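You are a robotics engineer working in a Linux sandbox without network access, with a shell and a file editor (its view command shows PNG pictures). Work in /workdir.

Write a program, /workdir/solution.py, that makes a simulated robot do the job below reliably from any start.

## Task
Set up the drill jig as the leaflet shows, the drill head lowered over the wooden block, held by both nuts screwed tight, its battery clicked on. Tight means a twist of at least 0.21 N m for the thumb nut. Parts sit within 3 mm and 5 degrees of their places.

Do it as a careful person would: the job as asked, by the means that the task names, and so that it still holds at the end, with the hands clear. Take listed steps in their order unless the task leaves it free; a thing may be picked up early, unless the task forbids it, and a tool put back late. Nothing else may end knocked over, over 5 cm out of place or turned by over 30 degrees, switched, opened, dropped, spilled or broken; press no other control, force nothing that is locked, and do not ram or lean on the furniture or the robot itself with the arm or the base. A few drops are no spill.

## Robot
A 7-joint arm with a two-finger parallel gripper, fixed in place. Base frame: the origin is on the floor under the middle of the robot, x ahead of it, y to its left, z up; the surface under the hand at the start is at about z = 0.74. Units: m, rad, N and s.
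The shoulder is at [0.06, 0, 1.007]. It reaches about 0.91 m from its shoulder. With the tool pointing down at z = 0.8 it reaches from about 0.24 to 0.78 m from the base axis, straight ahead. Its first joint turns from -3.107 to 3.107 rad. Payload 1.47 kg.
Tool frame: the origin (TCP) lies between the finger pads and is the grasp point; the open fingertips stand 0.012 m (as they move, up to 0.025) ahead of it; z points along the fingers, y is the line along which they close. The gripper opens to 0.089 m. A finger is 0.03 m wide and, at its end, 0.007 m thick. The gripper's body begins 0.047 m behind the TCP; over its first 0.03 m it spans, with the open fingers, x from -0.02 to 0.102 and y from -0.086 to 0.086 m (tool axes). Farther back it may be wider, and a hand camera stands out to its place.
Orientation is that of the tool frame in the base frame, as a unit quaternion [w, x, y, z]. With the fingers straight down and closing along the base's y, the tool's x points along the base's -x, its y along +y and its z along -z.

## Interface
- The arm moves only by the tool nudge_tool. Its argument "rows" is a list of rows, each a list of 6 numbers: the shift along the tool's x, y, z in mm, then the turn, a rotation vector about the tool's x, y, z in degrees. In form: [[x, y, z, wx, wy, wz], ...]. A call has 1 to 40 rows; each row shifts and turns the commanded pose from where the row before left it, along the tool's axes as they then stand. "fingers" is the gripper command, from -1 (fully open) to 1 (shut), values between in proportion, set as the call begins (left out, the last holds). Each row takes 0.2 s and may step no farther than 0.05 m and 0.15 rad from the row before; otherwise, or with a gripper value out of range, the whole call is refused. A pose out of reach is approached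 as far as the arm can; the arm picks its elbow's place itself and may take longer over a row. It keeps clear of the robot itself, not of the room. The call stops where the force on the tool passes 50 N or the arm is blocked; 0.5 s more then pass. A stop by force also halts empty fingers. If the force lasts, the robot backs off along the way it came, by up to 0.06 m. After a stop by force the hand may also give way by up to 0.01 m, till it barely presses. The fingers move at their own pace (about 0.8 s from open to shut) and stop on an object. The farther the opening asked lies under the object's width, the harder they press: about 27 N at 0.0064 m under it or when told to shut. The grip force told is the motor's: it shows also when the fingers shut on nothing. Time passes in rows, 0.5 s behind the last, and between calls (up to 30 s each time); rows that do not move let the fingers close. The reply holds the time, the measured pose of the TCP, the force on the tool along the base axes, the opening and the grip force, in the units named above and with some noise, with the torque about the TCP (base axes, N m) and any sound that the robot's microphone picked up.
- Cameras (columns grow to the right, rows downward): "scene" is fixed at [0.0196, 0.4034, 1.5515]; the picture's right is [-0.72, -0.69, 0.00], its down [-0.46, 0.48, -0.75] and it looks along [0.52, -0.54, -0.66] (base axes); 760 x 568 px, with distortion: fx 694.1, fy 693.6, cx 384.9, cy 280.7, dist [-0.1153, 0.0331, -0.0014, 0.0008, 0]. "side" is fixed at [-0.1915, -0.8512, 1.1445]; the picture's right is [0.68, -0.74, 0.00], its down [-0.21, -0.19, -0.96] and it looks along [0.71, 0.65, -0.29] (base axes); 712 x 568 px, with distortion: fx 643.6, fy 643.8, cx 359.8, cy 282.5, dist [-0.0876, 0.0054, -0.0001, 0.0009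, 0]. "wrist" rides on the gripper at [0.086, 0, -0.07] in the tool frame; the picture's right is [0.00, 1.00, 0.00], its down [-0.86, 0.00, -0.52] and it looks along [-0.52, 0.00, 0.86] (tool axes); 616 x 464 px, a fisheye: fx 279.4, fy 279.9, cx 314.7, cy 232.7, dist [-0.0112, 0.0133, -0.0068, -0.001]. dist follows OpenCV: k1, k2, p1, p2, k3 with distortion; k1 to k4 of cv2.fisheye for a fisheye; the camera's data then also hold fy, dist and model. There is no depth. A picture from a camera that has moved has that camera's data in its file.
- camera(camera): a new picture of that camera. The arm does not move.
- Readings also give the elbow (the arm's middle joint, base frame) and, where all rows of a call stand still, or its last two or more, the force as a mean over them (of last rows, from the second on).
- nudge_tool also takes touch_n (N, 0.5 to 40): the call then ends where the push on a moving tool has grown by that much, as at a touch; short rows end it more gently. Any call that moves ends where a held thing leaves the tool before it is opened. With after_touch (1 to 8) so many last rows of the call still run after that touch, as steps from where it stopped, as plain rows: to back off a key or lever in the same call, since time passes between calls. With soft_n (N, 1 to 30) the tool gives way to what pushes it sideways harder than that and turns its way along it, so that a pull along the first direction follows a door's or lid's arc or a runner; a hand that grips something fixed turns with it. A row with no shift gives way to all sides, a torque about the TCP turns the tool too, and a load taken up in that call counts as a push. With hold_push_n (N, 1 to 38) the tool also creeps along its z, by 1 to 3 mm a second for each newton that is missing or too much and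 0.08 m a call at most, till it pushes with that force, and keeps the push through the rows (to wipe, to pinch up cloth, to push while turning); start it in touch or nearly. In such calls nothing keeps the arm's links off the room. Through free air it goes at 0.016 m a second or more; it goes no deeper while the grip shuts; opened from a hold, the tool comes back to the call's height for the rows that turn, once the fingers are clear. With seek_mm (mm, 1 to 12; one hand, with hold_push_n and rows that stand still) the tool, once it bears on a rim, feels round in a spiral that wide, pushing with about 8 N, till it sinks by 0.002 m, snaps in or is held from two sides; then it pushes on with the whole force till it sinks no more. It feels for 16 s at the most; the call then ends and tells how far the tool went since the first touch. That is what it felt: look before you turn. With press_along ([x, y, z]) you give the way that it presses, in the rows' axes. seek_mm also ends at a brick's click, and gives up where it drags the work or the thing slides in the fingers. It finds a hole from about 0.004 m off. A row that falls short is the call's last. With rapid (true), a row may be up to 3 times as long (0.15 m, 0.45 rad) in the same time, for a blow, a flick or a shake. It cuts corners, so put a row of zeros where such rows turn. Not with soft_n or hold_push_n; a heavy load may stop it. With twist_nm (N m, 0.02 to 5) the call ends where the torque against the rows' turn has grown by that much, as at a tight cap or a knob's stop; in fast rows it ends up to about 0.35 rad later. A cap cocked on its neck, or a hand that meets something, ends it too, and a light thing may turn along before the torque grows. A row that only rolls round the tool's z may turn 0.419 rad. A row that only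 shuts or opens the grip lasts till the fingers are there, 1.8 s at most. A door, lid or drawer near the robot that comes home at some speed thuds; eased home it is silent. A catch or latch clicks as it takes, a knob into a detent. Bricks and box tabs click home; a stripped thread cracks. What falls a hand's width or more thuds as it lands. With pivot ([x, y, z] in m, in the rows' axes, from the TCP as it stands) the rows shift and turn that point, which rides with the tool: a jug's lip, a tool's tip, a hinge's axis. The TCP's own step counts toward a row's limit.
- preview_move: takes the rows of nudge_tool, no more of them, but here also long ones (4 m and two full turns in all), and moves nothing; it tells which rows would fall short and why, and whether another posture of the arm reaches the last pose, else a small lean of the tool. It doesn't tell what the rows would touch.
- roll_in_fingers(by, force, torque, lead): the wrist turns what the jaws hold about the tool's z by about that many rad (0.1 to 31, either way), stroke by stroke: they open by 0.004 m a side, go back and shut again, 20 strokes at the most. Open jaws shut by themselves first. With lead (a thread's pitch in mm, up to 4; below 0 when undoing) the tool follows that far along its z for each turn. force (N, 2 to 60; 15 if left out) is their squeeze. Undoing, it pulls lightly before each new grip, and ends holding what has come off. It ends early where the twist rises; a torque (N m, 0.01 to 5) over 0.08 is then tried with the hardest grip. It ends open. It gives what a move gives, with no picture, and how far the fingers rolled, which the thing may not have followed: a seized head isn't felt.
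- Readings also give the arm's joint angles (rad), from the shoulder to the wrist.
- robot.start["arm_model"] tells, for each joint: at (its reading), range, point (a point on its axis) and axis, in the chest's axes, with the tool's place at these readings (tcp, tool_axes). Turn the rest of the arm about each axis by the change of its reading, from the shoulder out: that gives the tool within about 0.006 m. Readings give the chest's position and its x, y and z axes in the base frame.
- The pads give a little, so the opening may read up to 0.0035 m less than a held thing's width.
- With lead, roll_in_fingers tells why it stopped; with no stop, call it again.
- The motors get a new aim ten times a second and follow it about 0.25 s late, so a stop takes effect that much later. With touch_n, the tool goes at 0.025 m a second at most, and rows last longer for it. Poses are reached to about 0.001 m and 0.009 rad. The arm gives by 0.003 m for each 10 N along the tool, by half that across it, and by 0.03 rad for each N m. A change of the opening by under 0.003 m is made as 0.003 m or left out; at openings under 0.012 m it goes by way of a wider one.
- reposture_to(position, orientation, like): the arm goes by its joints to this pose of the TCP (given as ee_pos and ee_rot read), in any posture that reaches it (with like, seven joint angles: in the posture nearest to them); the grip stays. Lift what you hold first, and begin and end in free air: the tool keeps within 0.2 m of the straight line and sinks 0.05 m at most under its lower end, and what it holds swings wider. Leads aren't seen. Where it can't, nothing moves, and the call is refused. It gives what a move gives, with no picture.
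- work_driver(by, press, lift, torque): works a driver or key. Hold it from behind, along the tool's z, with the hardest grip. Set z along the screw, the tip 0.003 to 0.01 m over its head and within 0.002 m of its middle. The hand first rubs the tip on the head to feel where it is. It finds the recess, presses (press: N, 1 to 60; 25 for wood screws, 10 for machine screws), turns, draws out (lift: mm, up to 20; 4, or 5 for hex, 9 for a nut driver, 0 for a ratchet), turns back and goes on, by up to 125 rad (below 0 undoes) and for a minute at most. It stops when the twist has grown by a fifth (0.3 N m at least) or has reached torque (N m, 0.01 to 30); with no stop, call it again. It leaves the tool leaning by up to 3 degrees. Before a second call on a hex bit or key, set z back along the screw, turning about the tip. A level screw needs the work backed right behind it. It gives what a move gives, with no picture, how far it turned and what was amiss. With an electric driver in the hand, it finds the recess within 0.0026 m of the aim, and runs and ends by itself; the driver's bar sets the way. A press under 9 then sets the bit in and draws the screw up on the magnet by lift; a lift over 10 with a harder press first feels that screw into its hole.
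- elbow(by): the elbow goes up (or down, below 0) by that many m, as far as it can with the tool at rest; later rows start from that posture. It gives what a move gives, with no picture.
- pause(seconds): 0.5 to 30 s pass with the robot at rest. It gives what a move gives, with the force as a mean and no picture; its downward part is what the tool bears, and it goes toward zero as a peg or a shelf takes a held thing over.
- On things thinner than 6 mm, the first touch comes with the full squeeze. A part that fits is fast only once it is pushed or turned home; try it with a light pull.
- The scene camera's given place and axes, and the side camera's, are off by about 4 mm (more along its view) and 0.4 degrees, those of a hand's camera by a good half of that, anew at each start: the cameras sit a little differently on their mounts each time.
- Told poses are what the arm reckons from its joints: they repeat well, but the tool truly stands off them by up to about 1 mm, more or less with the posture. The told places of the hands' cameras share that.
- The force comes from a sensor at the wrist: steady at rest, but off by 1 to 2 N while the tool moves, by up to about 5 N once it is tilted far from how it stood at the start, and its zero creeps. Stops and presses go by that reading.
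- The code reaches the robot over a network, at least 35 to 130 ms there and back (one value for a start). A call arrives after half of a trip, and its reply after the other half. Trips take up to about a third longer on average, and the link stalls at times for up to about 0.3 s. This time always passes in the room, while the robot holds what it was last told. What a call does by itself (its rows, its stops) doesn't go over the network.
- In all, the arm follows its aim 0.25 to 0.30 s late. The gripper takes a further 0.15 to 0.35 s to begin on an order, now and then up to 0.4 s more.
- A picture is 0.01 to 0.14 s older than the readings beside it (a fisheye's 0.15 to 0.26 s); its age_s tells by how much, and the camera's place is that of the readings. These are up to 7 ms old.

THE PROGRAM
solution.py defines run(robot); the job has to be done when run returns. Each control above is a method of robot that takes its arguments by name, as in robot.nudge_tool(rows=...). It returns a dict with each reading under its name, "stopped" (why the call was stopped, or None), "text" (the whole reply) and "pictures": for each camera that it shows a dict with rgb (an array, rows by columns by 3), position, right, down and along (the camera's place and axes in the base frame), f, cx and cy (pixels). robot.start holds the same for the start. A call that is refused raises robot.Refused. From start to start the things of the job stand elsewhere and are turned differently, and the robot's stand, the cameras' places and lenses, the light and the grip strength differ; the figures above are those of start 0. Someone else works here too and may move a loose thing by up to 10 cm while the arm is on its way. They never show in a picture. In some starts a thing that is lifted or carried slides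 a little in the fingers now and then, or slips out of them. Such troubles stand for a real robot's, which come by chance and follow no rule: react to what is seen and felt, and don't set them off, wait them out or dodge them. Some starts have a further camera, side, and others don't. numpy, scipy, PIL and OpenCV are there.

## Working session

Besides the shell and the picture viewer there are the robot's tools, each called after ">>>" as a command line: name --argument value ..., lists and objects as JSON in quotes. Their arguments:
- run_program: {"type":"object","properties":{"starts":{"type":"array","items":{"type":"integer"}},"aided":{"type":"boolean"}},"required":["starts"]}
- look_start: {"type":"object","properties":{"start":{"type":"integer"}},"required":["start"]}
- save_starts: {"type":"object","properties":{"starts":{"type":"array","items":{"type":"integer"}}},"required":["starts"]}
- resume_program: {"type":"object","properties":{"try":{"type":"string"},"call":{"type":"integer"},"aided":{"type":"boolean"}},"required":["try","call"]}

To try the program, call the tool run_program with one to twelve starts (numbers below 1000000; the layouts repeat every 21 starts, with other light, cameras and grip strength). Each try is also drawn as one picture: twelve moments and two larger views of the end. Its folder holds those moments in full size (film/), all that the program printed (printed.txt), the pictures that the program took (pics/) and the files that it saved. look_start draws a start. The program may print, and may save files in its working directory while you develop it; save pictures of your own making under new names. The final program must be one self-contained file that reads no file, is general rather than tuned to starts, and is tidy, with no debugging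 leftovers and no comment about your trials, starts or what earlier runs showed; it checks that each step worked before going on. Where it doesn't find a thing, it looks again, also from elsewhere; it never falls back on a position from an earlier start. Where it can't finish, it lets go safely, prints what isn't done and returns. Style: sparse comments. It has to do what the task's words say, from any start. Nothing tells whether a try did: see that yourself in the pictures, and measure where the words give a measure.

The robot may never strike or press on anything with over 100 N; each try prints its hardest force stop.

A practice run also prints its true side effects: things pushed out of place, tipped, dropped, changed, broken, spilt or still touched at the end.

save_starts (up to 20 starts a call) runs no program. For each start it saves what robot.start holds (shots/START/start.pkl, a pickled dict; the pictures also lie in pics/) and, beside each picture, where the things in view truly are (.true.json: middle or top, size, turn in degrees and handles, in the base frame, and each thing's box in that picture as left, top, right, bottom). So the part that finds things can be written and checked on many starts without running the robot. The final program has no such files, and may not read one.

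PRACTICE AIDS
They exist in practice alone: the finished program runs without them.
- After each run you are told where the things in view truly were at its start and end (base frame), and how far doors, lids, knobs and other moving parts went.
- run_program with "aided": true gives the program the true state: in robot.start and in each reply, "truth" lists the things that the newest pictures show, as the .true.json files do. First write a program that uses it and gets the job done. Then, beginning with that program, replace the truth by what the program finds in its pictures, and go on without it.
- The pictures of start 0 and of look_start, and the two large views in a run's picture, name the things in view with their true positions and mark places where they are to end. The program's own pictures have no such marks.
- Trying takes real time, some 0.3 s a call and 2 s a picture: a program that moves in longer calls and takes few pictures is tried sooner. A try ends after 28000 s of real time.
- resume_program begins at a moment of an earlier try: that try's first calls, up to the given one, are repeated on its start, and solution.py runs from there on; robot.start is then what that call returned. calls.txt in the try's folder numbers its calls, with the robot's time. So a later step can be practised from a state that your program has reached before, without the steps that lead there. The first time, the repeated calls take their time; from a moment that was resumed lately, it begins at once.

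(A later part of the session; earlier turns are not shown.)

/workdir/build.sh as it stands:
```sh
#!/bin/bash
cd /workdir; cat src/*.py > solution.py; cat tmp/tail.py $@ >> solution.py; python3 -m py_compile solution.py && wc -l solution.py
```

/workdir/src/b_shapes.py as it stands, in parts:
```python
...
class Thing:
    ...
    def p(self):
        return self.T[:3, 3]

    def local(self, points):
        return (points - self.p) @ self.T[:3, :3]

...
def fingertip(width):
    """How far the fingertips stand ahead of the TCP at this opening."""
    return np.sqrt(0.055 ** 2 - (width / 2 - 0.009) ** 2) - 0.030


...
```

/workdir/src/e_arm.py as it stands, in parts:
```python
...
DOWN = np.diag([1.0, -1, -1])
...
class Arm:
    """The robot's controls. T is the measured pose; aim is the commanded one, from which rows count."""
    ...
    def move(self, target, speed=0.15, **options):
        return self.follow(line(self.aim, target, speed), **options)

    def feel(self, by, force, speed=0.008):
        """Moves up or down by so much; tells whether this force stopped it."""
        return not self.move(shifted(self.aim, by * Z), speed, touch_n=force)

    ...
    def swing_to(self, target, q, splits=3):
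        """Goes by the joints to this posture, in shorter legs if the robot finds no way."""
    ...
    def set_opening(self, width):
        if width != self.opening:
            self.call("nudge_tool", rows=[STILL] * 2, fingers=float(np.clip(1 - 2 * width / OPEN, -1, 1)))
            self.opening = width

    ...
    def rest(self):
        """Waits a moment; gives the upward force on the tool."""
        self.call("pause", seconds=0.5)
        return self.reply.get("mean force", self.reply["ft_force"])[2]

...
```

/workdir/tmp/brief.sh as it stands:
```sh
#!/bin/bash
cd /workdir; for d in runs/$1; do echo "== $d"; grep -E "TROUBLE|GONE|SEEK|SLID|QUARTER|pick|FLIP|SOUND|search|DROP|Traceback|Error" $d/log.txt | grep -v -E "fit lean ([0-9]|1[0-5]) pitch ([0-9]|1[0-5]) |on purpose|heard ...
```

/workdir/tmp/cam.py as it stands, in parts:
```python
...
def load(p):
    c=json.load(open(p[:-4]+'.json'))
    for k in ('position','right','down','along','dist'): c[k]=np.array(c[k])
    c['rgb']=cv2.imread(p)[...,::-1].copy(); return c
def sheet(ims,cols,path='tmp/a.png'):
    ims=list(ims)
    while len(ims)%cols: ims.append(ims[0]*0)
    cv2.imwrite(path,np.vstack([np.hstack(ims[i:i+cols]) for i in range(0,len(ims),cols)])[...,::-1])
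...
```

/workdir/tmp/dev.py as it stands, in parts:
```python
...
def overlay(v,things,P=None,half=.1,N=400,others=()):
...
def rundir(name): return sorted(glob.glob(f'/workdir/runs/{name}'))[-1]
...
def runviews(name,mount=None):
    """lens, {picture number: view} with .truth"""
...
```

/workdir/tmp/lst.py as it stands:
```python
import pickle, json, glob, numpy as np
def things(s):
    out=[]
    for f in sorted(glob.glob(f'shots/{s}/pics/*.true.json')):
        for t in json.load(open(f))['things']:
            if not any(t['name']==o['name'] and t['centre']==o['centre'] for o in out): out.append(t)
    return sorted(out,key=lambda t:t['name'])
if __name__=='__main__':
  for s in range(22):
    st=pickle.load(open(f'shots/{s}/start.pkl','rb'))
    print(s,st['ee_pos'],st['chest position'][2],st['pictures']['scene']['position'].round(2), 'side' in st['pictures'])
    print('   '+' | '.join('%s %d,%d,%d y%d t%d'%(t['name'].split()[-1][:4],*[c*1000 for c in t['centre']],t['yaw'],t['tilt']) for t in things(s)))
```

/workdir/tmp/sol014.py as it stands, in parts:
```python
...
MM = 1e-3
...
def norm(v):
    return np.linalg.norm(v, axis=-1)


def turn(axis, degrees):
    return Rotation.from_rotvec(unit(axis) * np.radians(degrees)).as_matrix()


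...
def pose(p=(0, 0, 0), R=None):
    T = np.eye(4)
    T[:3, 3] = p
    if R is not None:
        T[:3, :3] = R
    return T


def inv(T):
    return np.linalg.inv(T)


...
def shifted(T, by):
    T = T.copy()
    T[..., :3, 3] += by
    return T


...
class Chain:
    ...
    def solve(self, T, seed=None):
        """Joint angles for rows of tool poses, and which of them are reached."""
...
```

>>> run_program --starts '[100,101,102,103,104,105,106,107,108,109]'

```text
start 100: the program ran to its end; ended at 1094 s after 481 calls; force stops 0; side effects: none; picture: runs/024_start100/film.png
truly, at the start (base frame, m): waste board middle [0.72, -0.139, 0.746], turned 81.0 degrees; wooden block middle [0.339, 0.014, 0.749], turned 12.0 degrees; stop pin middle [0.403, -0.079, 0.764], turned -127.0 degrees; depth sleeve middle [0.615, 0.18, 0.797], turned -90.0 degrees; thick washer middle [0.53, -0.389, 0.756], turned -98.0 degrees; stop pin middle [0.747, 0.132, 0.764], turned -62.0 degrees; depth sleeve middle [0.615, 0.12, 0.797], turned -90.0 degrees; thick washer middle [0.519, -0.469, 0.75], turned -78.0 degrees; small drill head middle [0.61, -0.455, 0.827], turned -90.0 degrees; thumb nut middle [0.309, -0.378, 0.748], turned -180.0 degrees; thumb nut middle [0.361, -0.488, 0.748], turned 95.0 degrees; battery pack middle [0.331, -0.303, 0.757], turned -75.0 degrees
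truly, at the end (base frame, m): waste board middle [0.535, -0.2, 0.762], turned -90.0 degrees; wooden block middle [0.535, -0.2, 0.777], turned -90.0 degrees; stop pin middle [0.502, -0.165, 0.768], turned -81.0 degrees; depth sleeve middle [0.535, -0.278, 0.805], turned -139.0 degrees; thick washer middle [0.535, -0.123, 0.875], turned -111.0 degrees; stop pin middle [0.502, -0.235, 0.768], turned -102.0 degrees; depth sleeve middle [0.535, -0.122, 0.805], turned -116.0 degrees; thick washer middle [0.535, -0.278, 0.875], turned -67.0 degrees; small drill head middle [0.535, -0.2, 0.862], turned -90.0 degrees; thumb nut middle [0.535, -0.122, 0.886], turned -161.0 degrees; thumb nut middle [0.535, -0.278, 0.886], turned 97.0 degrees; battery pack middle [0.535, -0.2, 0.946], turned -90.0 degrees
The drill jig is set up.

start 101: the program ran to its end; ended at 1116 s after 448 calls; force stops 0; side effects: none; picture: runs/024_start101/film.png
truly, at the start (base frame, m): waste board middle [0.732, 0.012, 0.746], turned -177.0 degrees; wooden block middle [0.306, 0.066, 0.749], turned 112.0 degrees; stop pin middle [0.546, 0.106, 0.764], turned 98.0 degrees; depth sleeve middle [0.615, 0.18, 0.797], turned -90.0 degrees; thick washer middle [0.52, -0.385, 0.758], turned -90.0 degrees; stop pin middle [0.678, -0.313, 0.764], turned -164.0 degrees; depth sleeve middle [0.615, 0.12, 0.797], turned -90.0 degrees; thick washer middle [0.529, -0.481, 0.75], turned -86.0 degrees; small drill head middle [0.765, -0.468, 0.763], turned -112.0 degrees; thumb nut middle [0.36, -0.31, 0.748], turned 70.0 degrees; thumb nut middle [0.407, -0.395, 0.748], turned -8.0 degrees; battery pack middle [0.548, -0.337, 0.757], turned 92.0 degrees
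truly, at the end (base frame, m): waste board middle [0.535, -0.2, 0.762], turned -90.0 degrees; wooden block middle [0.535, -0.2, 0.777], turned 90.0 degrees; stop pin middle [0.502, -0.165, 0.768], turned 113.0 degrees; depth sleeve middle [0.535, -0.278, 0.805], turned -140.0 degrees; thick washer middle [0.535, -0.122, 0.875], turned -30.0 degrees; stop pin middle [0.502, -0.235, 0.768], turned -162.0 degrees; depth sleeve middle [0.535, -0.122, 0.805], turned -115.0 degrees; thick washer middle [0.535, -0.279, 0.875], turned -67.0 degrees; small drill head middle [0.535, -0.2, 0.862], turned -90.0 degrees; thumb nut middle [0.535, -0.122, 0.886], turned 79.0 degrees; thumb nut middle [0.535, -0.278, 0.886], turned -12.0 degrees; battery pack middle [0.535, -0.2, 0.946], turned 90.0 degrees
The drill jig is set up.

start 102: the program ran to its end; ended at 1089 s after 431 calls; force stops 0; side effects: none; picture: runs/024_start102/film.png
truly, at the start (base frame, m): waste board middle [0.434, -0.072, 0.746], turned -140.0 degrees; wooden block middle [0.406, 0.103, 0.749], turned 99.0 degrees; stop pin middle [0.462, -0.159, 0.764], turned -109.0 degrees; depth sleeve middle [0.665, 0.13, 0.797], turned -90.0 degrees; thick washer middle [0.57, -0.435, 0.758], turned -90.0 degrees; stop pin middle [0.711, -0.211, 0.764], turned 119.0 degrees; depth sleeve middle [0.665, 0.07, 0.797], turned -90.0 degrees; thick washer middle [0.57, -0.485, 0.758], turned -90.0 degrees; small drill head middle [0.66, -0.505, 0.827], turned -90.0 degrees; thumb nut middle [0.433, -0.508, 0.748], turned 66.0 degrees; thumb nut middle [0.468, -0.586, 0.748], turned 25.0 degrees; battery pack middle [0.766, -0.498, 0.757], turned -47.0 degrees
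truly, at the end (base frame, m): waste board middle [0.585, -0.25, 0.762], turned 90.0 degrees; wooden block middle [0.585, -0.25, 0.777], turned -90.0 degrees; stop pin middle [0.552, -0.215, 0.768], turned -62.0 degrees; depth sleeve middle [0.585, -0.329, 0.805], turned -132.0 degrees; thick washer middle [0.585, -0.172, 0.875], turned -96.0 degrees; stop pin middle [0.552, -0.285, 0.768], turned 108.0 degrees; depth sleeve middle [0.585, -0.172, 0.805], turned -115.0 degrees; thick washer middle [0.585, -0.329, 0.875], turned -7.0 degrees; small drill head middle [0.585, -0.251, 0.862], turned -90.0 degrees; thumb nut middle [0.585, -0.172, 0.886], turned 74.0 degrees; thumb nut middle [0.585, -0.328, 0.886], turned 29.0 degrees; battery pack middle [0.585, -0.251, 0.946], turned -90.0 degrees
The drill jig is set up.

start 103: the program ran to its end; ended at 807 s after 353 calls; force stops 0; side effects: none; picture: runs/024_start103/film.png
truly, at the start (base frame, m): waste board middle [0.687, -0.273, 0.746], turned -31.0 degrees; wooden block middle [0.514, 0.243, 0.749], turned -99.0 degrees; stop pin middle [0.66, 0.005, 0.764], turned -78.0 degrees; depth sleeve middle [0.615, 0.18, 0.797], turned -90.0 degrees; thick washer middle [0.52, -0.385, 0.758], turned -90.0 degrees; stop pin middle [0.465, 0.018, 0.764], turned -106.0 degrees; depth sleeve middle [0.615, 0.12, 0.797], turned -90.0 degrees; thick washer middle [0.513, -0.453, 0.75], turned -83.0 degrees; small drill head middle [0.61, -0.455, 0.827], turned -90.0 degrees; thumb nut middle [0.413, -0.506, 0.748], turned 18.0 degrees; thumb nut middle [0.466, -0.561, 0.748], turned -19.0 degrees; battery pack middle [0.434, -0.338, 0.757], turned 28.0 degrees
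truly, at the end (base frame, m): waste board middle [0.535, -0.2, 0.762], turned 90.0 degrees; wooden block middle [0.536, -0.2, 0.777], turned 90.0 degrees; stop pin middle [0.502, -0.235, 0.768], turned -106.0 degrees; depth sleeve middle [0.535, -0.278, 0.805], turned -138.0 degrees; thick washer middle [0.535, -0.122, 0.875], turned -96.0 degrees; stop pin middle [0.502, -0.165, 0.768], turned -74.0 degrees; depth sleeve middle [0.535, -0.122, 0.805], turned -123.0 degrees; thick washer middle [0.607, -0.317, 0.751], turned 75.0 degrees; small drill head middle [0.535, -0.201, 0.862], turned -90.0 degrees; thumb nut middle [0.413, -0.506, 0.748], turned 18.0 degrees; thumb nut middle [0.466, -0.561, 0.748], turned -19.0 degrees; battery pack middle [0.434, -0.338, 0.757], turned 28.0 degrees
Stopped: the fingers missed the washer.
Not done: washer, nut, nut, battery.

start 104: the program ran to its end; ended at 1009 s after 420 calls; force stops 0; side effects: none; picture: runs/024_start104/film.png
truly, at the start (base frame, m): waste board middle [0.568, 0.124, 0.746], turned -142.0 degrees; wooden block middle [0.434, 0.102, 0.749], turned 87.0 degrees; stop pin middle [0.743, -0.183, 0.764], turned -171.0 degrees; depth sleeve middle [0.715, 0.23, 0.797], turned -90.0 degrees; thick washer middle [0.618, -0.333, 0.758], turned -64.0 degrees; stop pin middle [0.74, 0.109, 0.764], turned -77.0 degrees; depth sleeve middle [0.715, 0.17, 0.797], turned -90.0 degrees; thick washer middle [0.62, -0.385, 0.759], turned -90.0 degrees; small drill head middle [0.626, -0.457, 0.771], turned -99.0 degrees; thumb nut middle [0.557, -0.459, 0.749], turned 52.0 degrees; thumb nut middle [0.569, -0.57, 0.748], turned 65.0 degrees; battery pack middle [0.47, -0.251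, 0.757], turned -100.0 degrees
truly, at the end (base frame, m): waste board middle [0.635, -0.15, 0.762], turned 90.0 degrees; wooden block middle [0.635, -0.15, 0.777], turned -90.0 degrees; stop pin middle [0.602, -0.185, 0.768], turned -169.0 degrees; depth sleeve middle [0.635, -0.228, 0.805], turned -123.0 degrees; thick washer middle [0.635, -0.072, 0.875], turned -143.0 degrees; stop pin middle [0.602, -0.115, 0.768], turned -27.0 degrees; depth sleeve middle [0.635, -0.072, 0.805], turned -101.0 degrees; thick washer middle [0.635, -0.228, 0.875], turned -112.0 degrees; small drill head middle [0.635, -0.151, 0.862], turned 90.0 degrees; thumb nut middle [0.635, -0.072, 0.886], turned 64.0 degrees; thumb nut middle [0.635, -0.228, 0.886], turned 72.0 degrees; battery pack middle [0.635, -0.151, 0.946], turned -90.0 degrees
The drill jig is set up.

start 105: the program ran to its end; ended at 1004 s after 410 calls; force stops 0; side effects: none; picture: runs/024_start105/film.png
truly, at the start (base frame, m): waste board middle [0.716, -0.08, 0.746], turned 18.0 degrees; wooden block middle [0.422, 0.019, 0.749], turned -37.0 degrees; stop pin middle [0.679, 0.104, 0.764], turned 142.0 degrees; depth sleeve middle [0.615, 0.18, 0.797], turned -90.0 degrees; thick washer middle [0.52, -0.385, 0.758], turned -90.0 degrees; stop pin middle [0.636, -0.154, 0.764], turned -101.0 degrees; depth sleeve middle [0.615, 0.12, 0.797], turned -90.0 degrees; thick washer middle [0.51, -0.455, 0.75], turned -86.0 degrees; small drill head middle [0.641, -0.456, 0.771], turned -149.0 degrees; thumb nut middle [0.358, -0.435, 0.748], turned -112.0 degrees; thumb nut middle [0.316, -0.527, 0.748], turned 95.0 degrees; battery pack middle [0.665, -0.297, 0.757],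 turned -151.0 degrees
truly, at the end (base frame, m): waste board middle [0.535, -0.2, 0.762], turned -90.0 degrees; wooden block middle [0.535, -0.201, 0.777], turned -90.0 degrees; stop pin middle [0.502, -0.235, 0.768], turned 103.0 degrees; depth sleeve middle [0.535, -0.278, 0.805], turned -140.0 degrees; thick washer middle [0.535, -0.122, 0.875], turned -110.0 degrees; stop pin middle [0.502, -0.165, 0.768], turned -56.0 degrees; depth sleeve middle [0.535, -0.122, 0.805], turned -117.0 degrees; thick washer middle [0.535, -0.278, 0.875], turned -30.0 degrees; small drill head middle [0.535, -0.2, 0.862], turned 90.0 degrees; thumb nut middle [0.535, -0.122, 0.886], turned -94.0 degrees; thumb nut middle [0.535, -0.278, 0.886], turned 94.0 degrees; battery pack middle [0.535, -0.2, 0.946], turned -90.0 degrees
The drill jig is set up.

start 106: the program ran to its end; ended at 1137 s after 444 calls; force stops 0; side effects: none; picture: runs/024_start106/film.png
truly, at the start (base frame, m): waste board middle [0.411, -0.192, 0.746], turned -63.0 degrees; wooden block middle [0.416, 0.066, 0.749], turned 111.0 degrees; stop pin middle [0.654, -0.287, 0.764], turned -129.0 degrees; depth sleeve middle [0.615, 0.08, 0.797], turned -90.0 degrees; thick washer middle [0.531, -0.482, 0.756], turned -89.0 degrees; stop pin middle [0.612, -0.285, 0.764], turned -131.0 degrees; depth sleeve middle [0.615, 0.02, 0.797], turned -90.0 degrees; thick washer middle [0.516, -0.55, 0.755], turned -110.0 degrees; small drill head middle [0.61, -0.555, 0.827], turned -90.0 degrees; thumb nut middle [0.412, -0.481, 0.748], turned -95.0 degrees; thumb nut middle [0.438, -0.636, 0.748], turned -91.0 degrees; battery pack middle [0.73, -0.559, 0.757], turned -49.0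 degrees
truly, at the end (base frame, m): waste board middle [0.534, -0.3, 0.762], turned -90.0 degrees; wooden block middle [0.535, -0.3, 0.777], turned 90.0 degrees; stop pin middle [0.502, -0.336, 0.768], turned -136.0 degrees; depth sleeve middle [0.535, -0.378, 0.805], turned -154.0 degrees; thick washer middle [0.535, -0.222, 0.875], turned 112.0 degrees; stop pin middle [0.502, -0.265, 0.768], turned -76.0 degrees; depth sleeve middle [0.535, -0.222, 0.805], turned -120.0 degrees; thick washer middle [0.535, -0.379, 0.875], turned 23.0 degrees; small drill head middle [0.535, -0.3, 0.862], turned -90.0 degrees; thumb nut middle [0.535, -0.222, 0.886], turned -97.0 degrees; thumb nut middle [0.535, -0.378, 0.886], turned -102.0 degrees; battery pack middle [0.535, -0.3, 0.946], turned 90.0 degrees
The drill jig is set up.

start 107: the program ran to its end; ended at 1081 s after 473 calls; force stops 0; side effects: none; picture: runs/024_start107/film.png
truly, at the start (base frame, m): waste board middle [0.77, 0.206, 0.746], turned 110.0 degrees; wooden block middle [0.756, -0.061, 0.749], turned -109.0 degrees; stop pin middle [0.689, -0.281, 0.764], turned 136.0 degrees; depth sleeve middle [0.665, 0.18, 0.797], turned -90.0 degrees; thick washer middle [0.565, -0.386, 0.758], turned -84.0 degrees; stop pin middle [0.506, -0.216, 0.764], turned -46.0 degrees; depth sleeve middle [0.665, 0.12, 0.797], turned -90.0 degrees; thick washer middle [0.569, -0.476, 0.75], turned -96.0 degrees; small drill head middle [0.66, -0.455, 0.827], turned -90.0 degrees; thumb nut middle [0.389, -0.371, 0.748], turned 26.0 degrees; thumb nut middle [0.472, -0.483, 0.748], turned 60.0 degrees; battery pack middle [0.366, -0.472, 0.757], turned -103.0 degrees
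truly, at the end (base frame, m): waste board middle [0.585, -0.2, 0.762], turned 90.0 degrees; wooden block middle [0.585, -0.2, 0.777], turned -90.0 degrees; stop pin middle [0.552, -0.235, 0.768], turned 125.0 degrees; depth sleeve middle [0.585, -0.278, 0.805], turned -139.0 degrees; thick washer middle [0.585, -0.123, 0.875], turned -113.0 degrees; stop pin middle [0.552, -0.166, 0.768], turned 0.0 degrees; depth sleeve middle [0.585, -0.122, 0.805], turned -116.0 degrees; thick washer middle [0.584, -0.278, 0.875], turned -105.0 degrees; small drill head middle [0.585, -0.201, 0.862], turned -90.0 degrees; thumb nut middle [0.585, -0.122, 0.886], turned 31.0 degrees; thumb nut middle [0.585, -0.278, 0.886], turned 53.0 degrees; battery pack middle [0.585, -0.201, 0.946], turned -90.0 degrees
The drill jig is set up.

start 108: the program ran to its end; ended at 1116 s after 462 calls; force stops 0; side effects: none; picture: runs/024_start108/film.png
truly, at the start (base frame, m): waste board middle [0.781, -0.02, 0.746], turned 67.0 degrees; wooden block middle [0.759, 0.236, 0.749], turned -111.0 degrees; stop pin middle [0.565, 0.038, 0.764], turned 63.0 degrees; depth sleeve middle [0.665, 0.23, 0.797], turned -90.0 degrees; thick washer middle [0.573, -0.331, 0.758], turned -87.0 degrees; stop pin middle [0.578, 0.243, 0.764], turned 29.0 degrees; depth sleeve middle [0.665, 0.17, 0.797], turned -90.0 degrees; thick washer middle [0.576, -0.387, 0.758], turned -95.0 degrees; small drill head middle [0.655, -0.433, 0.771], turned 68.0 degrees; thumb nut middle [0.459, -0.298, 0.748], turned 32.0 degrees; thumb nut middle [0.427, -0.449, 0.748], turned 44.0 degrees; battery pack middle [0.79, -0.305, 0.757], turned 112.0 degrees
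truly, at the end (base frame, m): waste board middle [0.585, -0.15, 0.762], turned 90.0 degrees; wooden block middle [0.586, -0.15, 0.777], turned -90.0 degrees; stop pin middle [0.552, -0.115, 0.768], turned 90.0 degrees; depth sleeve middle [0.585, -0.228, 0.805], turned -139.0 degrees; thick washer middle [0.585, -0.072, 0.875], turned -112.0 degrees; stop pin middle [0.552, -0.185, 0.768], turned -29.0 degrees; depth sleeve middle [0.585, -0.072, 0.805], turned -123.0 degrees; thick washer middle [0.584, -0.228, 0.875], turned -132.0 degrees; small drill head middle [0.585, -0.15, 0.862], turned 90.0 degrees; thumb nut middle [0.585, -0.072, 0.886], turned 31.0 degrees; thumb nut middle [0.585, -0.228, 0.886], turned 41.0 degrees; battery pack middle [0.585, -0.15, 0.946], turned 90.0 degrees
The drill jig is set up.

start 109: the program ran to its end; ended at 1100 s after 435 calls; force stops 0; side effects: none; picture: runs/024_start109/film.png
truly, at the start (base frame, m): waste board middle [0.693, -0.184, 0.746], turned 172.0 degrees; wooden block middle [0.422, 0.24, 0.749], turned 23.0 degrees; stop pin middle [0.473, 0.022, 0.764], turned 7.0 degrees; depth sleeve middle [0.615, 0.28, 0.797], turned -90.0 degrees; thick washer middle [0.52, -0.285, 0.758], turned -90.0 degrees; stop pin middle [0.508, -0.239, 0.75], turned -50.0 degrees; depth sleeve middle [0.615, 0.22, 0.797], turned -90.0 degrees; thick washer middle [0.51, -0.352, 0.754], turned -87.0 degrees; small drill head middle [0.678, -0.451, 0.763], turned -41.0 degrees; thumb nut middle [0.499, -0.41, 0.756], turned 163.0 degrees; thumb nut middle [0.46, -0.357, 0.748], turned 65.0 degrees; battery pack middle [0.421, -0.218, 0.757], turned 135.0 degrees
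truly, at the end (base frame, m): waste board middle [0.536, -0.099, 0.762], turned 90.0 degrees; wooden block middle [0.535, -0.1, 0.777], turned -90.0 degrees; stop pin middle [0.502, -0.066, 0.768], turned 38.0 degrees; depth sleeve middle [0.535, -0.178, 0.805], turned -135.0 degrees; thick washer middle [0.535, -0.022, 0.875], turned -112.0 degrees; stop pin middle [0.502, -0.135, 0.768], turned 44.0 degrees; depth sleeve middle [0.535, -0.022, 0.805], turned -110.0 degrees; thick washer middle [0.535, -0.178, 0.875], turned 59.0 degrees; small drill head middle [0.535, -0.101, 0.862], turned 90.0 degrees; thumb nut middle [0.535, -0.178, 0.886], turned 163.0 degrees; thumb nut middle [0.535, -0.022, 0.886], turned 67.0 degrees; battery pack middle [0.535, -0.101, 0.946], turned 90.0 degrees
The drill jig is set up.
```

```bash
cd /workdir; tmp/brief.sh '024_*' 30; grep -h cpu runs/024_*/log.txt; grep -n "washer" runs/024_start103/log.txt | head -3;  awk '/inspect washer/{f=1} f' runs/024_start103/log.txt | cut -c1-200 | head -50
```

```text
== runs/024_start100
99/23 TROUBLE the held thing left the tool|110/26 search board [(([ 658, -213, 746]), 1.53, None)]|152/34 TROUBLE the held thing left the tool|163/37 search block [(([367, 16.4 , 749]), 1.66, None)]|182/41 SLID block prior err None err None|280/60 washer fit l3p38 |436/84 TROUBLE the held thing left the tool|447/87 search battery [(([ 329 , -295, 758]), 1.45, None)]|
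== runs/024_start101
203/43 head slide l30p120 |208/43 TROUBLE the held thing left the tool|220/46 search head [(([ 715, -314, 763]), 1.38, None)]|229/49 head fetch l22p112 |248/52 head fit l45p45 |
== runs/024_start102
205/43 head fit l30p30 |385/72 battery nip l35p37 |
== runs/024_start103
120/28 block fit l16p15 |129/29 SLID block prior err None err None|156/34 SLID sleeve prior err None err None|266/53 SOUND heard thud|266/53 TROUBLE the held thing left the tool|280/56 search washer [(([ 606 , -322, 749]), 0.85, None)]|287/58 TROUBLE there is no way to take hold of the washer|294/60 TROUBLE there is no way to take hold of the washer|301/62 TROUBLE there is no way to take hold of the washer|309/64 TROUBLE there is no way to take hold of the washer|316/66 TROUBLE there is no way to take hold of the washer|323/68 TROUBLE there is no way to take hold of the washer|329/70 TROUBLE there is no way to take hold of the washer|338/73 washer fetch l15p105 |342/73 TROUBLE the fingers missed the washer|351/75 GONE washer [ 606 -325 751] None|351/75 search washer [(([ 605, -317, 749 ]), 1.19, None)]|
== runs/024_start104
124/28 GONE block [433 101 749] None|124/28 search block [(([467, 167, 747]), 1.57, None)]|124/28 TROUBLE the block has moved|144/32 SLID block prior err None err None|198/42 SLID sleeve prior err None err None|204/42 SEEK sank |219/46 head fit l44p38 |235/47 SEEK sank |259/52 SLID washer prior err None err None|
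== runs/024_start105
206/43 head fit l28p60 |221/44 SEEK sank |
== runs/024_start106
141/29 SLID block prior err None err None|193/39 SLID sleeve prior err None err None|199/39 SEEK |214/43 head fit l37p38 |243/48 washer fit l3p38 |272/53 washer fit l6p30 |286/54 SEEK sank |396/72 battery nip l35p35 |
== runs/024_start107
97/23 board fetch l7p0 |106/23 TROUBLE the held thing left the tool|108/23 TROUBLE the held thing left the tool|118/26 search board []|130/30 search board []|149/36 search board [(([462, 125, 746]), 1.63, None)]|169/40 SLID board prior err None err None|268/59 head fit l22p23 |366/75 SEEK sank |458/89 SLID battery prior err None err None|
== runs/024_start108
206/43 head slide l8p97 |219/45 GONE washer [ 572 -331 759] None|219/45 search washer [(([ 567, -332, 759]), 1.58, None)]|222/46 head fetch l7p97 |243/49 GONE head [439 179 763] None|243/49 search head []|243/49 head fit l45p45 |243/49 TROUBLE the head has moved|252/52 search head [(([444, 182, 763]), 1.3, None)]|261/55 head fit l45p45 |284/59 GONE washer [ 575 -386 758] None|284/59 search washer [(([ 566, -388, 760]), 1.64, None)]|439/84 battery fit l23p23 |
== runs/024_start109
68/18 pin fit l30p45 |207/43 head slide l37p90 |226/46 head fit l30p60 |287/56 washer fit l8p23 |
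481/92/1094s cpu 157.62
448/83/1116s cpu 240.09
431/77/1089s cpu 240.43
353/75/807s cpu 1785.53
420/77/1009s cpu 156.94
410/74/1004s cpu 148.57
444/77/1137s cpu 230.96
473/90/1081s cpu 165.16
462/86/1116s cpu 188.56
435/77/1100s cpu 176.9
2:30/10/48s jig 534,-200,755 1.29 | leaflet 800,-98,741 0.00 | stand 610,-455,739 1.35 | tray 519,-460,739 1.23 | sleeve rack 613,150,738 1.20 | pin rack 604,14,738 1.57 | sleeve 614,179,796 1.29 | sleeve 614,120,796 1.22 | block 513,242,748 1.43 | board 686,-273,745 1.50 | battery 434,-339,757 1.42 | head 609,-454,827 1.24 | nut 412,-506,748 1.47 | nut 465,-561,748 1.37 | pin 464,16,764 1.48 | pin 659,3,763 1.45 | washer 519,-385,759 1.43 | washer 512,-453,751 1.42
48:227/47/399s inspect washer 1.48 [-0.71 -0.19  0.16  0.01 -0.    0.  ] err None
49:230/48/404s pick washer fit lean 0 pitch 0 askew 140 0.6 [ 0.81 -0.39  0.02  0.01  0.02  0.  ] err None
227/47/399s inspect washer 1.48 [-0.71 -0.19  0.16  0.01 -0.    0.  ] err None
230/48/404s pick washer fit lean 0 pitch 0 askew 140 0.6 [ 0.81 -0.39  0.02  0.01  0.02  0.  ] err None
233/48/412s   width 22.7 [-0.1, 0.0, 0.1] [ 0.23  0.03 -0.4   0.09 -0.06 -0.13]
240/49/422s   held err None
243/49/430s   down False [-0.08  0.12  0.86 -0.06 -0.23  0.14] [0.1, -0.2, -0.5]
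247/50/434s   seated 1.46 [ 0.08 -0.13  0.9   0.44  0.19 -0.  ] -true None [1.46 1.13 1.16 0.84 0.77 0.72 0.54]
256/52/445s inspect washer 1.41 [-0.66  0.07 -0.71  0.    0.    0.  ] err None
259/53/450s pick washer fit lean 0 pitch 0 askew 70 0.6 [ 0.25  0.09  0.04  0.04 -0.01  0.  ] err None
262/53/456s   width 21.2 [0.1, -1.0, 0.1] [-0.11 -0.68  0.48 -0.2   0.04 -0.2 ]
266/53/462s STOP reposture_to the held thing left the tool; the commanded pose is now the measured one
266/53/462s SOUND heard thud
266/53/462s TROUBLE the held thing left the tool
280/56/480s search washer [(array([ 606.2 , -322.96,  749.72]), 0.85, None)]
287/58/491s inspect washer 0.99 [ -0.43  -1.16   0.34 -26.03  19.91  -2.55] err None
287/58/491s TROUBLE there is no way to take hold of the washer
294/60/528s inspect washer 0.99 [-0.18  0.11 -0.83 -0.    0.    0.89] err None
294/60/528s TROUBLE there is no way to take hold of the washer
301/62/567s inspect washer 1.0 [-0.    0.17 -0.75  0.   -0.   -1.03] err None
301/62/567s TROUBLE there is no way to take hold of the washer
309/64/607s inspect washer 0.95 [ 0.52 -0.51 -0.65  0.   -0.    0.76] err None
309/64/607s TROUBLE there is no way to take hold of the washer
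316/66/645s inspect washer 0.96 [-0.23  0.35 -1.47 -0.    0.   -1.73] err None
316/66/645s TROUBLE there is no way to take hold of the washer
323/68/682s inspect washer 0.89 [ 0.17 -0.11 -1.6  -0.    0.    1.29] err None
323/68/682s TROUBLE there is no way to take hold of the washer
329/70/718s inspect washer 0.94 [ 0.29 -0.25 -1.48  0.   -0.    0.24] err None
329/70/718s TROUBLE there is no way to take hold of the washer
335/72/755s inspect washer 0.97 [ 0.17 -0.31 -1.15 -0.    0.    0.73] err None
338/73/776s pick washer fetch lean 15 pitch 105 askew 121 0.29 [ 0.29 -0.66 -0.   -0.    0.   -0.12] err None
341/73/787s   width 5.0 [0.4, 0.2, -0.1] [ 0.47 -0.07  0.59  0.15 -0.08 -0.25]
342/73/788s TROUBLE the fingers missed the washer
351/75/799s GONE washer [ 606.78 -325.32  751.43] None
351/75/799s search washer [(array([ 605.51, -317.62,  749.9 ]), 1.19, None)]
353/75/807s cpu 1785.53
```

View /workdir/runs/024_start103/film.png

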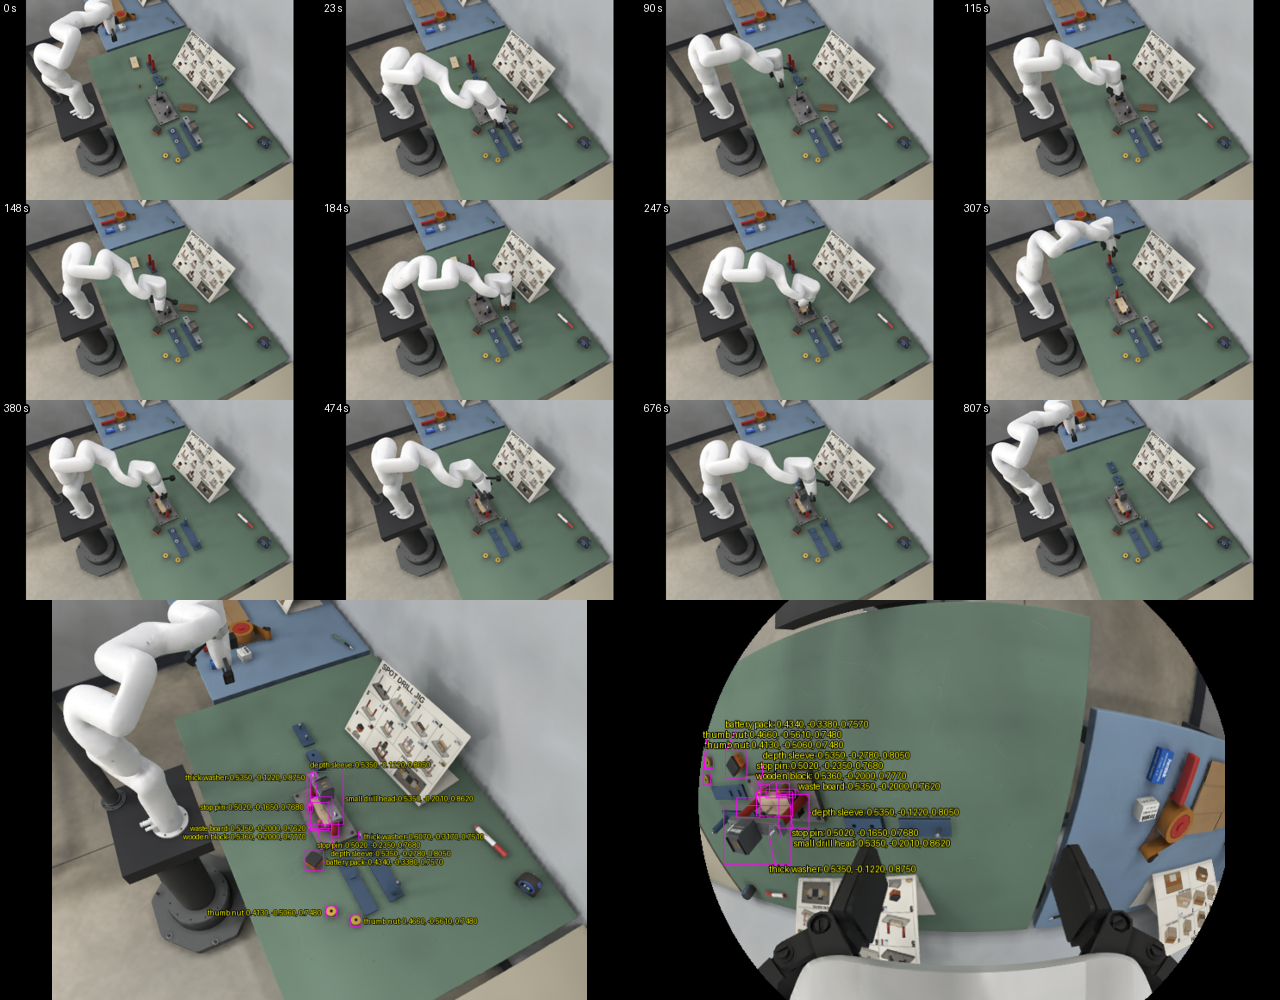

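```bash
cd /workdir; cat > tmp/x_drag.py <<'EOF'

def _run(robot):
    arm = Arm(robot)
    def find_(name, p=None):
        c = [t for t in robot.camera(camera='scene')['truth'] + robot.camera(camera='wrist')['truth'] if t['name'] == name]
        return min(c, key=lambda t: norm(np.array(t['centre']) - (p if p is not None else [0, 0, .75]))) if c else None
    arm.set_opening(0)
    for name, lean, force, by in (('thumb nut', 0, 2, X), ('thumb nut', 0, 5, -X), ('thumb nut', 35, 3, Y), ('thumb nut', -35, 3, -Y), ('thick washer', 0, 3, -Y), ('thick washer', 35, 3, -Y)):
        t = find_(name, [.5, -.6, .75] if 'washer' in name else [.36, -.43, .75]); p = np.array(t['centre']); top = t['foot_top_z'][1]
        R = (turn(Y, -lean) if lean >= 0 else turn(X, lean)) @ DOWN
        tip = np.array([[x, y, fingertip(0)] for x in (-.0155, .0155) for y in (-.007, .007)]) @ R.T
        low = tip[tip[:, 2] < tip[:, 2].min() + 1e-4].mean(0)
        T = pose(np.append(p[:2], top + .008) - low, R)
        arm.move(shifted(arm.aim, .06 * Z)); H = shifted(T, .08 * Z); arm.swing_to(H, arm.chain.solve(H[None])[0][0]); arm.move(T, .06)
        arm.feel(-.015, force); f0 = arm.rest()
        arm.move(shifted(arm.aim, .025 * by), .02); f1 = arm.reply['ft_force']
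        arm.move(shifted(arm.aim, .08 * Z)); u = find_(name, p)
        print(name, lean, force, by, 'F', f0, f1, 'moved', (np.array(u['centre']) - p) * 1e3, u['tilt'])
EOF
./build.sh tmp/x_drag.py
```

```text
1901 solution.py
```

>>> run_program --starts '[0]' --aided true

```text
start 0: the program ran to its end; ended at 76 s after 67 calls; force stops 0; side effects: none; picture: runs/025_start0/film.png
truly, at the start (base frame, m): waste board middle [0.716, -0.08, 0.746], turned 18.0 degrees; wooden block middle [0.422, 0.019, 0.749], turned -37.0 degrees; stop pin middle [0.679, 0.104, 0.764], turned 142.0 degrees; depth sleeve middle [0.615, 0.18, 0.797], turned -90.0 degrees; thick washer middle [0.52, -0.385, 0.758], turned -90.0 degrees; stop pin middle [0.636, -0.154, 0.764], turned -101.0 degrees; depth sleeve middle [0.615, 0.12, 0.797], turned -90.0 degrees; thick washer middle [0.51, -0.455, 0.75], turned -86.0 degrees; small drill head middle [0.641, -0.456, 0.771], turned -149.0 degrees; thumb nut middle [0.358, -0.435, 0.748], turned -112.0 degrees; thumb nut middle [0.316, -0.527, 0.748], turned 95.0 degrees; battery pack middle [0.665, -0.297, 0.757], turned -151.0 degrees
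truly, at the end (base frame, m): waste board middle [0.716, -0.08, 0.746], turned 18.0 degrees; wooden block middle [0.422, 0.019, 0.749], turned -37.0 degrees; stop pin middle [0.679, 0.104, 0.764], turned 142.0 degrees; depth sleeve middle [0.615, 0.18, 0.797], turned -90.0 degrees; thick washer middle [0.52, -0.385, 0.758], turned -90.0 degrees; stop pin middle [0.636, -0.154, 0.764], turned -101.0 degrees; depth sleeve middle [0.615, 0.12, 0.797], turned -90.0 degrees; thick washer middle [0.51, -0.464, 0.75], turned -87.0 degrees; small drill head middle [0.641, -0.456, 0.771], turned -149.0 degrees; thumb nut middle [0.359, -0.435, 0.748], turned -112.0 degrees; thumb nut middle [0.316, -0.527, 0.748], turned 95.0 degrees; battery pack middle [0.665, -0.297, 0.757], turned -151.0 degrees
thumb nut 0 2 [1. 0. 0.] F 0.54 [-0.3, 0.1, 0.2] moved [ 1. -1.  0.] 0
thumb nut 0 5 [-1. -0. -0.] F 0.84 [0.4, 0.2, 0.2] moved [0. 0. 0.] 0
thumb nut 35 3 [0. 1. 0.] F -1.99 [0.3, -2.1, -2.3] moved [0. 2. 0.] 0
thumb nut -35 3 [-0. -1. -0.] F 2.12 [0.9, -0.9, 2.0] moved [ 0. -1.  0.] 0
thick washer 0 3 [-0. -1. -0.] F 0.82 [0.1, 0.3, 0.2] moved [ 0. -4.  0.] 0
thick washer 35 3 [-0. -1. -0.] F -1.68 [0.3, -1.8, -1.5] moved [ 0. -5.  0.] 0
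```

```bash
cd /workdir; python3 - <<'EOF'
s=open('tmp/x_drag.py').read()
s=s.replace("arm.feel(-.015, force); f0 = arm.rest()","g0 = arm.rest(); arm.feel(-.015, 3); arm.move(shifted(arm.aim, -force * .3 * MM * Z)); f0 = arm.rest() - g0")
s=s.replace("('thumb nut', 0, 2, X), ('thumb nut', 0, 5, -X)","('thumb nut', 0, 3, X), ('thumb nut', 0, 7, -X)").replace("35, 3,","35, 5,").replace("washer', 0, 3","washer', 0, 5")
open('tmp/x_drag.py','w').write(s)
EOF
./build.sh tmp/x_drag.py
```

```text
1901 solution.py
```

>>> run_program --starts '[0]' --aided true

```text
start 0: the program ran to its end; ended at 89 s after 79 calls; force stops 0; side effects: none; picture: runs/026_start0/film.png
truly, at the start (base frame, m): waste board middle [0.716, -0.08, 0.746], turned 18.0 degrees; wooden block middle [0.422, 0.019, 0.749], turned -37.0 degrees; stop pin middle [0.679, 0.104, 0.764], turned 142.0 degrees; depth sleeve middle [0.615, 0.18, 0.797], turned -90.0 degrees; thick washer middle [0.52, -0.385, 0.758], turned -90.0 degrees; stop pin middle [0.636, -0.154, 0.764], turned -101.0 degrees; depth sleeve middle [0.615, 0.12, 0.797], turned -90.0 degrees; thick washer middle [0.51, -0.455, 0.75], turned -86.0 degrees; small drill head middle [0.641, -0.456, 0.771], turned -149.0 degrees; thumb nut middle [0.358, -0.435, 0.748], turned -112.0 degrees; thumb nut middle [0.316, -0.527, 0.748], turned 95.0 degrees; battery pack middle [0.665, -0.297, 0.757], turned -151.0 degrees
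truly, at the end (base frame, m): waste board middle [0.716, -0.08, 0.746], turned 18.0 degrees; wooden block middle [0.422, 0.019, 0.749], turned -37.0 degrees; stop pin middle [0.679, 0.104, 0.764], turned 142.0 degrees; depth sleeve middle [0.615, 0.18, 0.797], turned -90.0 degrees; thick washer middle [0.52, -0.385, 0.758], turned -90.0 degrees; stop pin middle [0.636, -0.154, 0.764], turned -101.0 degrees; depth sleeve middle [0.615, 0.12, 0.797], turned -90.0 degrees; thick washer middle [0.51, -0.501, 0.75], turned -86.0 degrees; small drill head middle [0.641, -0.456, 0.771], turned -149.0 degrees; thumb nut middle [0.241, -0.487, 0.748], turned -121.0 degrees; thumb nut middle [0.316, -0.527, 0.748], turned 95.0 degrees; battery pack middle [0.665, -0.297, 0.757], turned -151.0 degrees
thumb nut 0 3 [1. 0. 0.] F 2.27 [-1.4, 0.4, 3.8] moved [23.  0.  0.] 0
thumb nut 0 7 [-1. -0. -0.] F 3.7200000000000006 [1.7, 0.8, 3.8] moved [-23.  -1.   0.] 0
thumb nut 35 5 [0. 1. 0.] F 2.55 [0.4, -3.9, 0.1] moved [ 0. 26. 79.] 0
thumb nut -35 5 [-0. -1. -0.] F 0.11999999999999988 [1.2, -0.9, 1.6] moved [ -42. -117.  -79.] 0
thick washer 0 5 [-0. -1. -0.] F 2.99 [0.4, 1.5, 3.6] moved [  0. -24.   0.] 0
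thick washer 35 5 [-0. -1. -0.] F 2.0500000000000003 [0.3, -0.3, 2.7] moved [  0. -22.   0.] 0
```

```bash
cd /workdir; export OMP_NUM_THREADS=1 OPENBLAS_NUM_THREADS=1; cp -r src tmp/src_024; cat > tmp/v103.py <<'EOF'
from dev import *
lens,V=runviews('024_start103')
S=pickle.load(open(rundir('024_start103')+'/snaps.pkl','rb'))
ims=[]
for n,p,T,q in S[2:3]+S[-1:]:
    W=[Thing(k,t) for k,t,f in T]; w=[Thing(k,t) for k,t,f in T if k=='washer' and not f][0]
    print(n,p,W[0].local(w.p)*1e3,(inv(W[0].T)@w.T)[:3,2])
    for j in (p-3,p-2,p-1,p): ims.append(overlay(V[j],[w],w.p,.035,280,W[:1]))
cam.sheet(ims,4,'/workdir/tmp/a.png')
EOF
python3 tmp/v103.py
```

```text
287 58 [123.36  71.04  -4.77] [-0.78  0.63  0.  ]
342 73 [124.57  72.05  -4.78] [ 0.79 -0.61 -0.  ]
```

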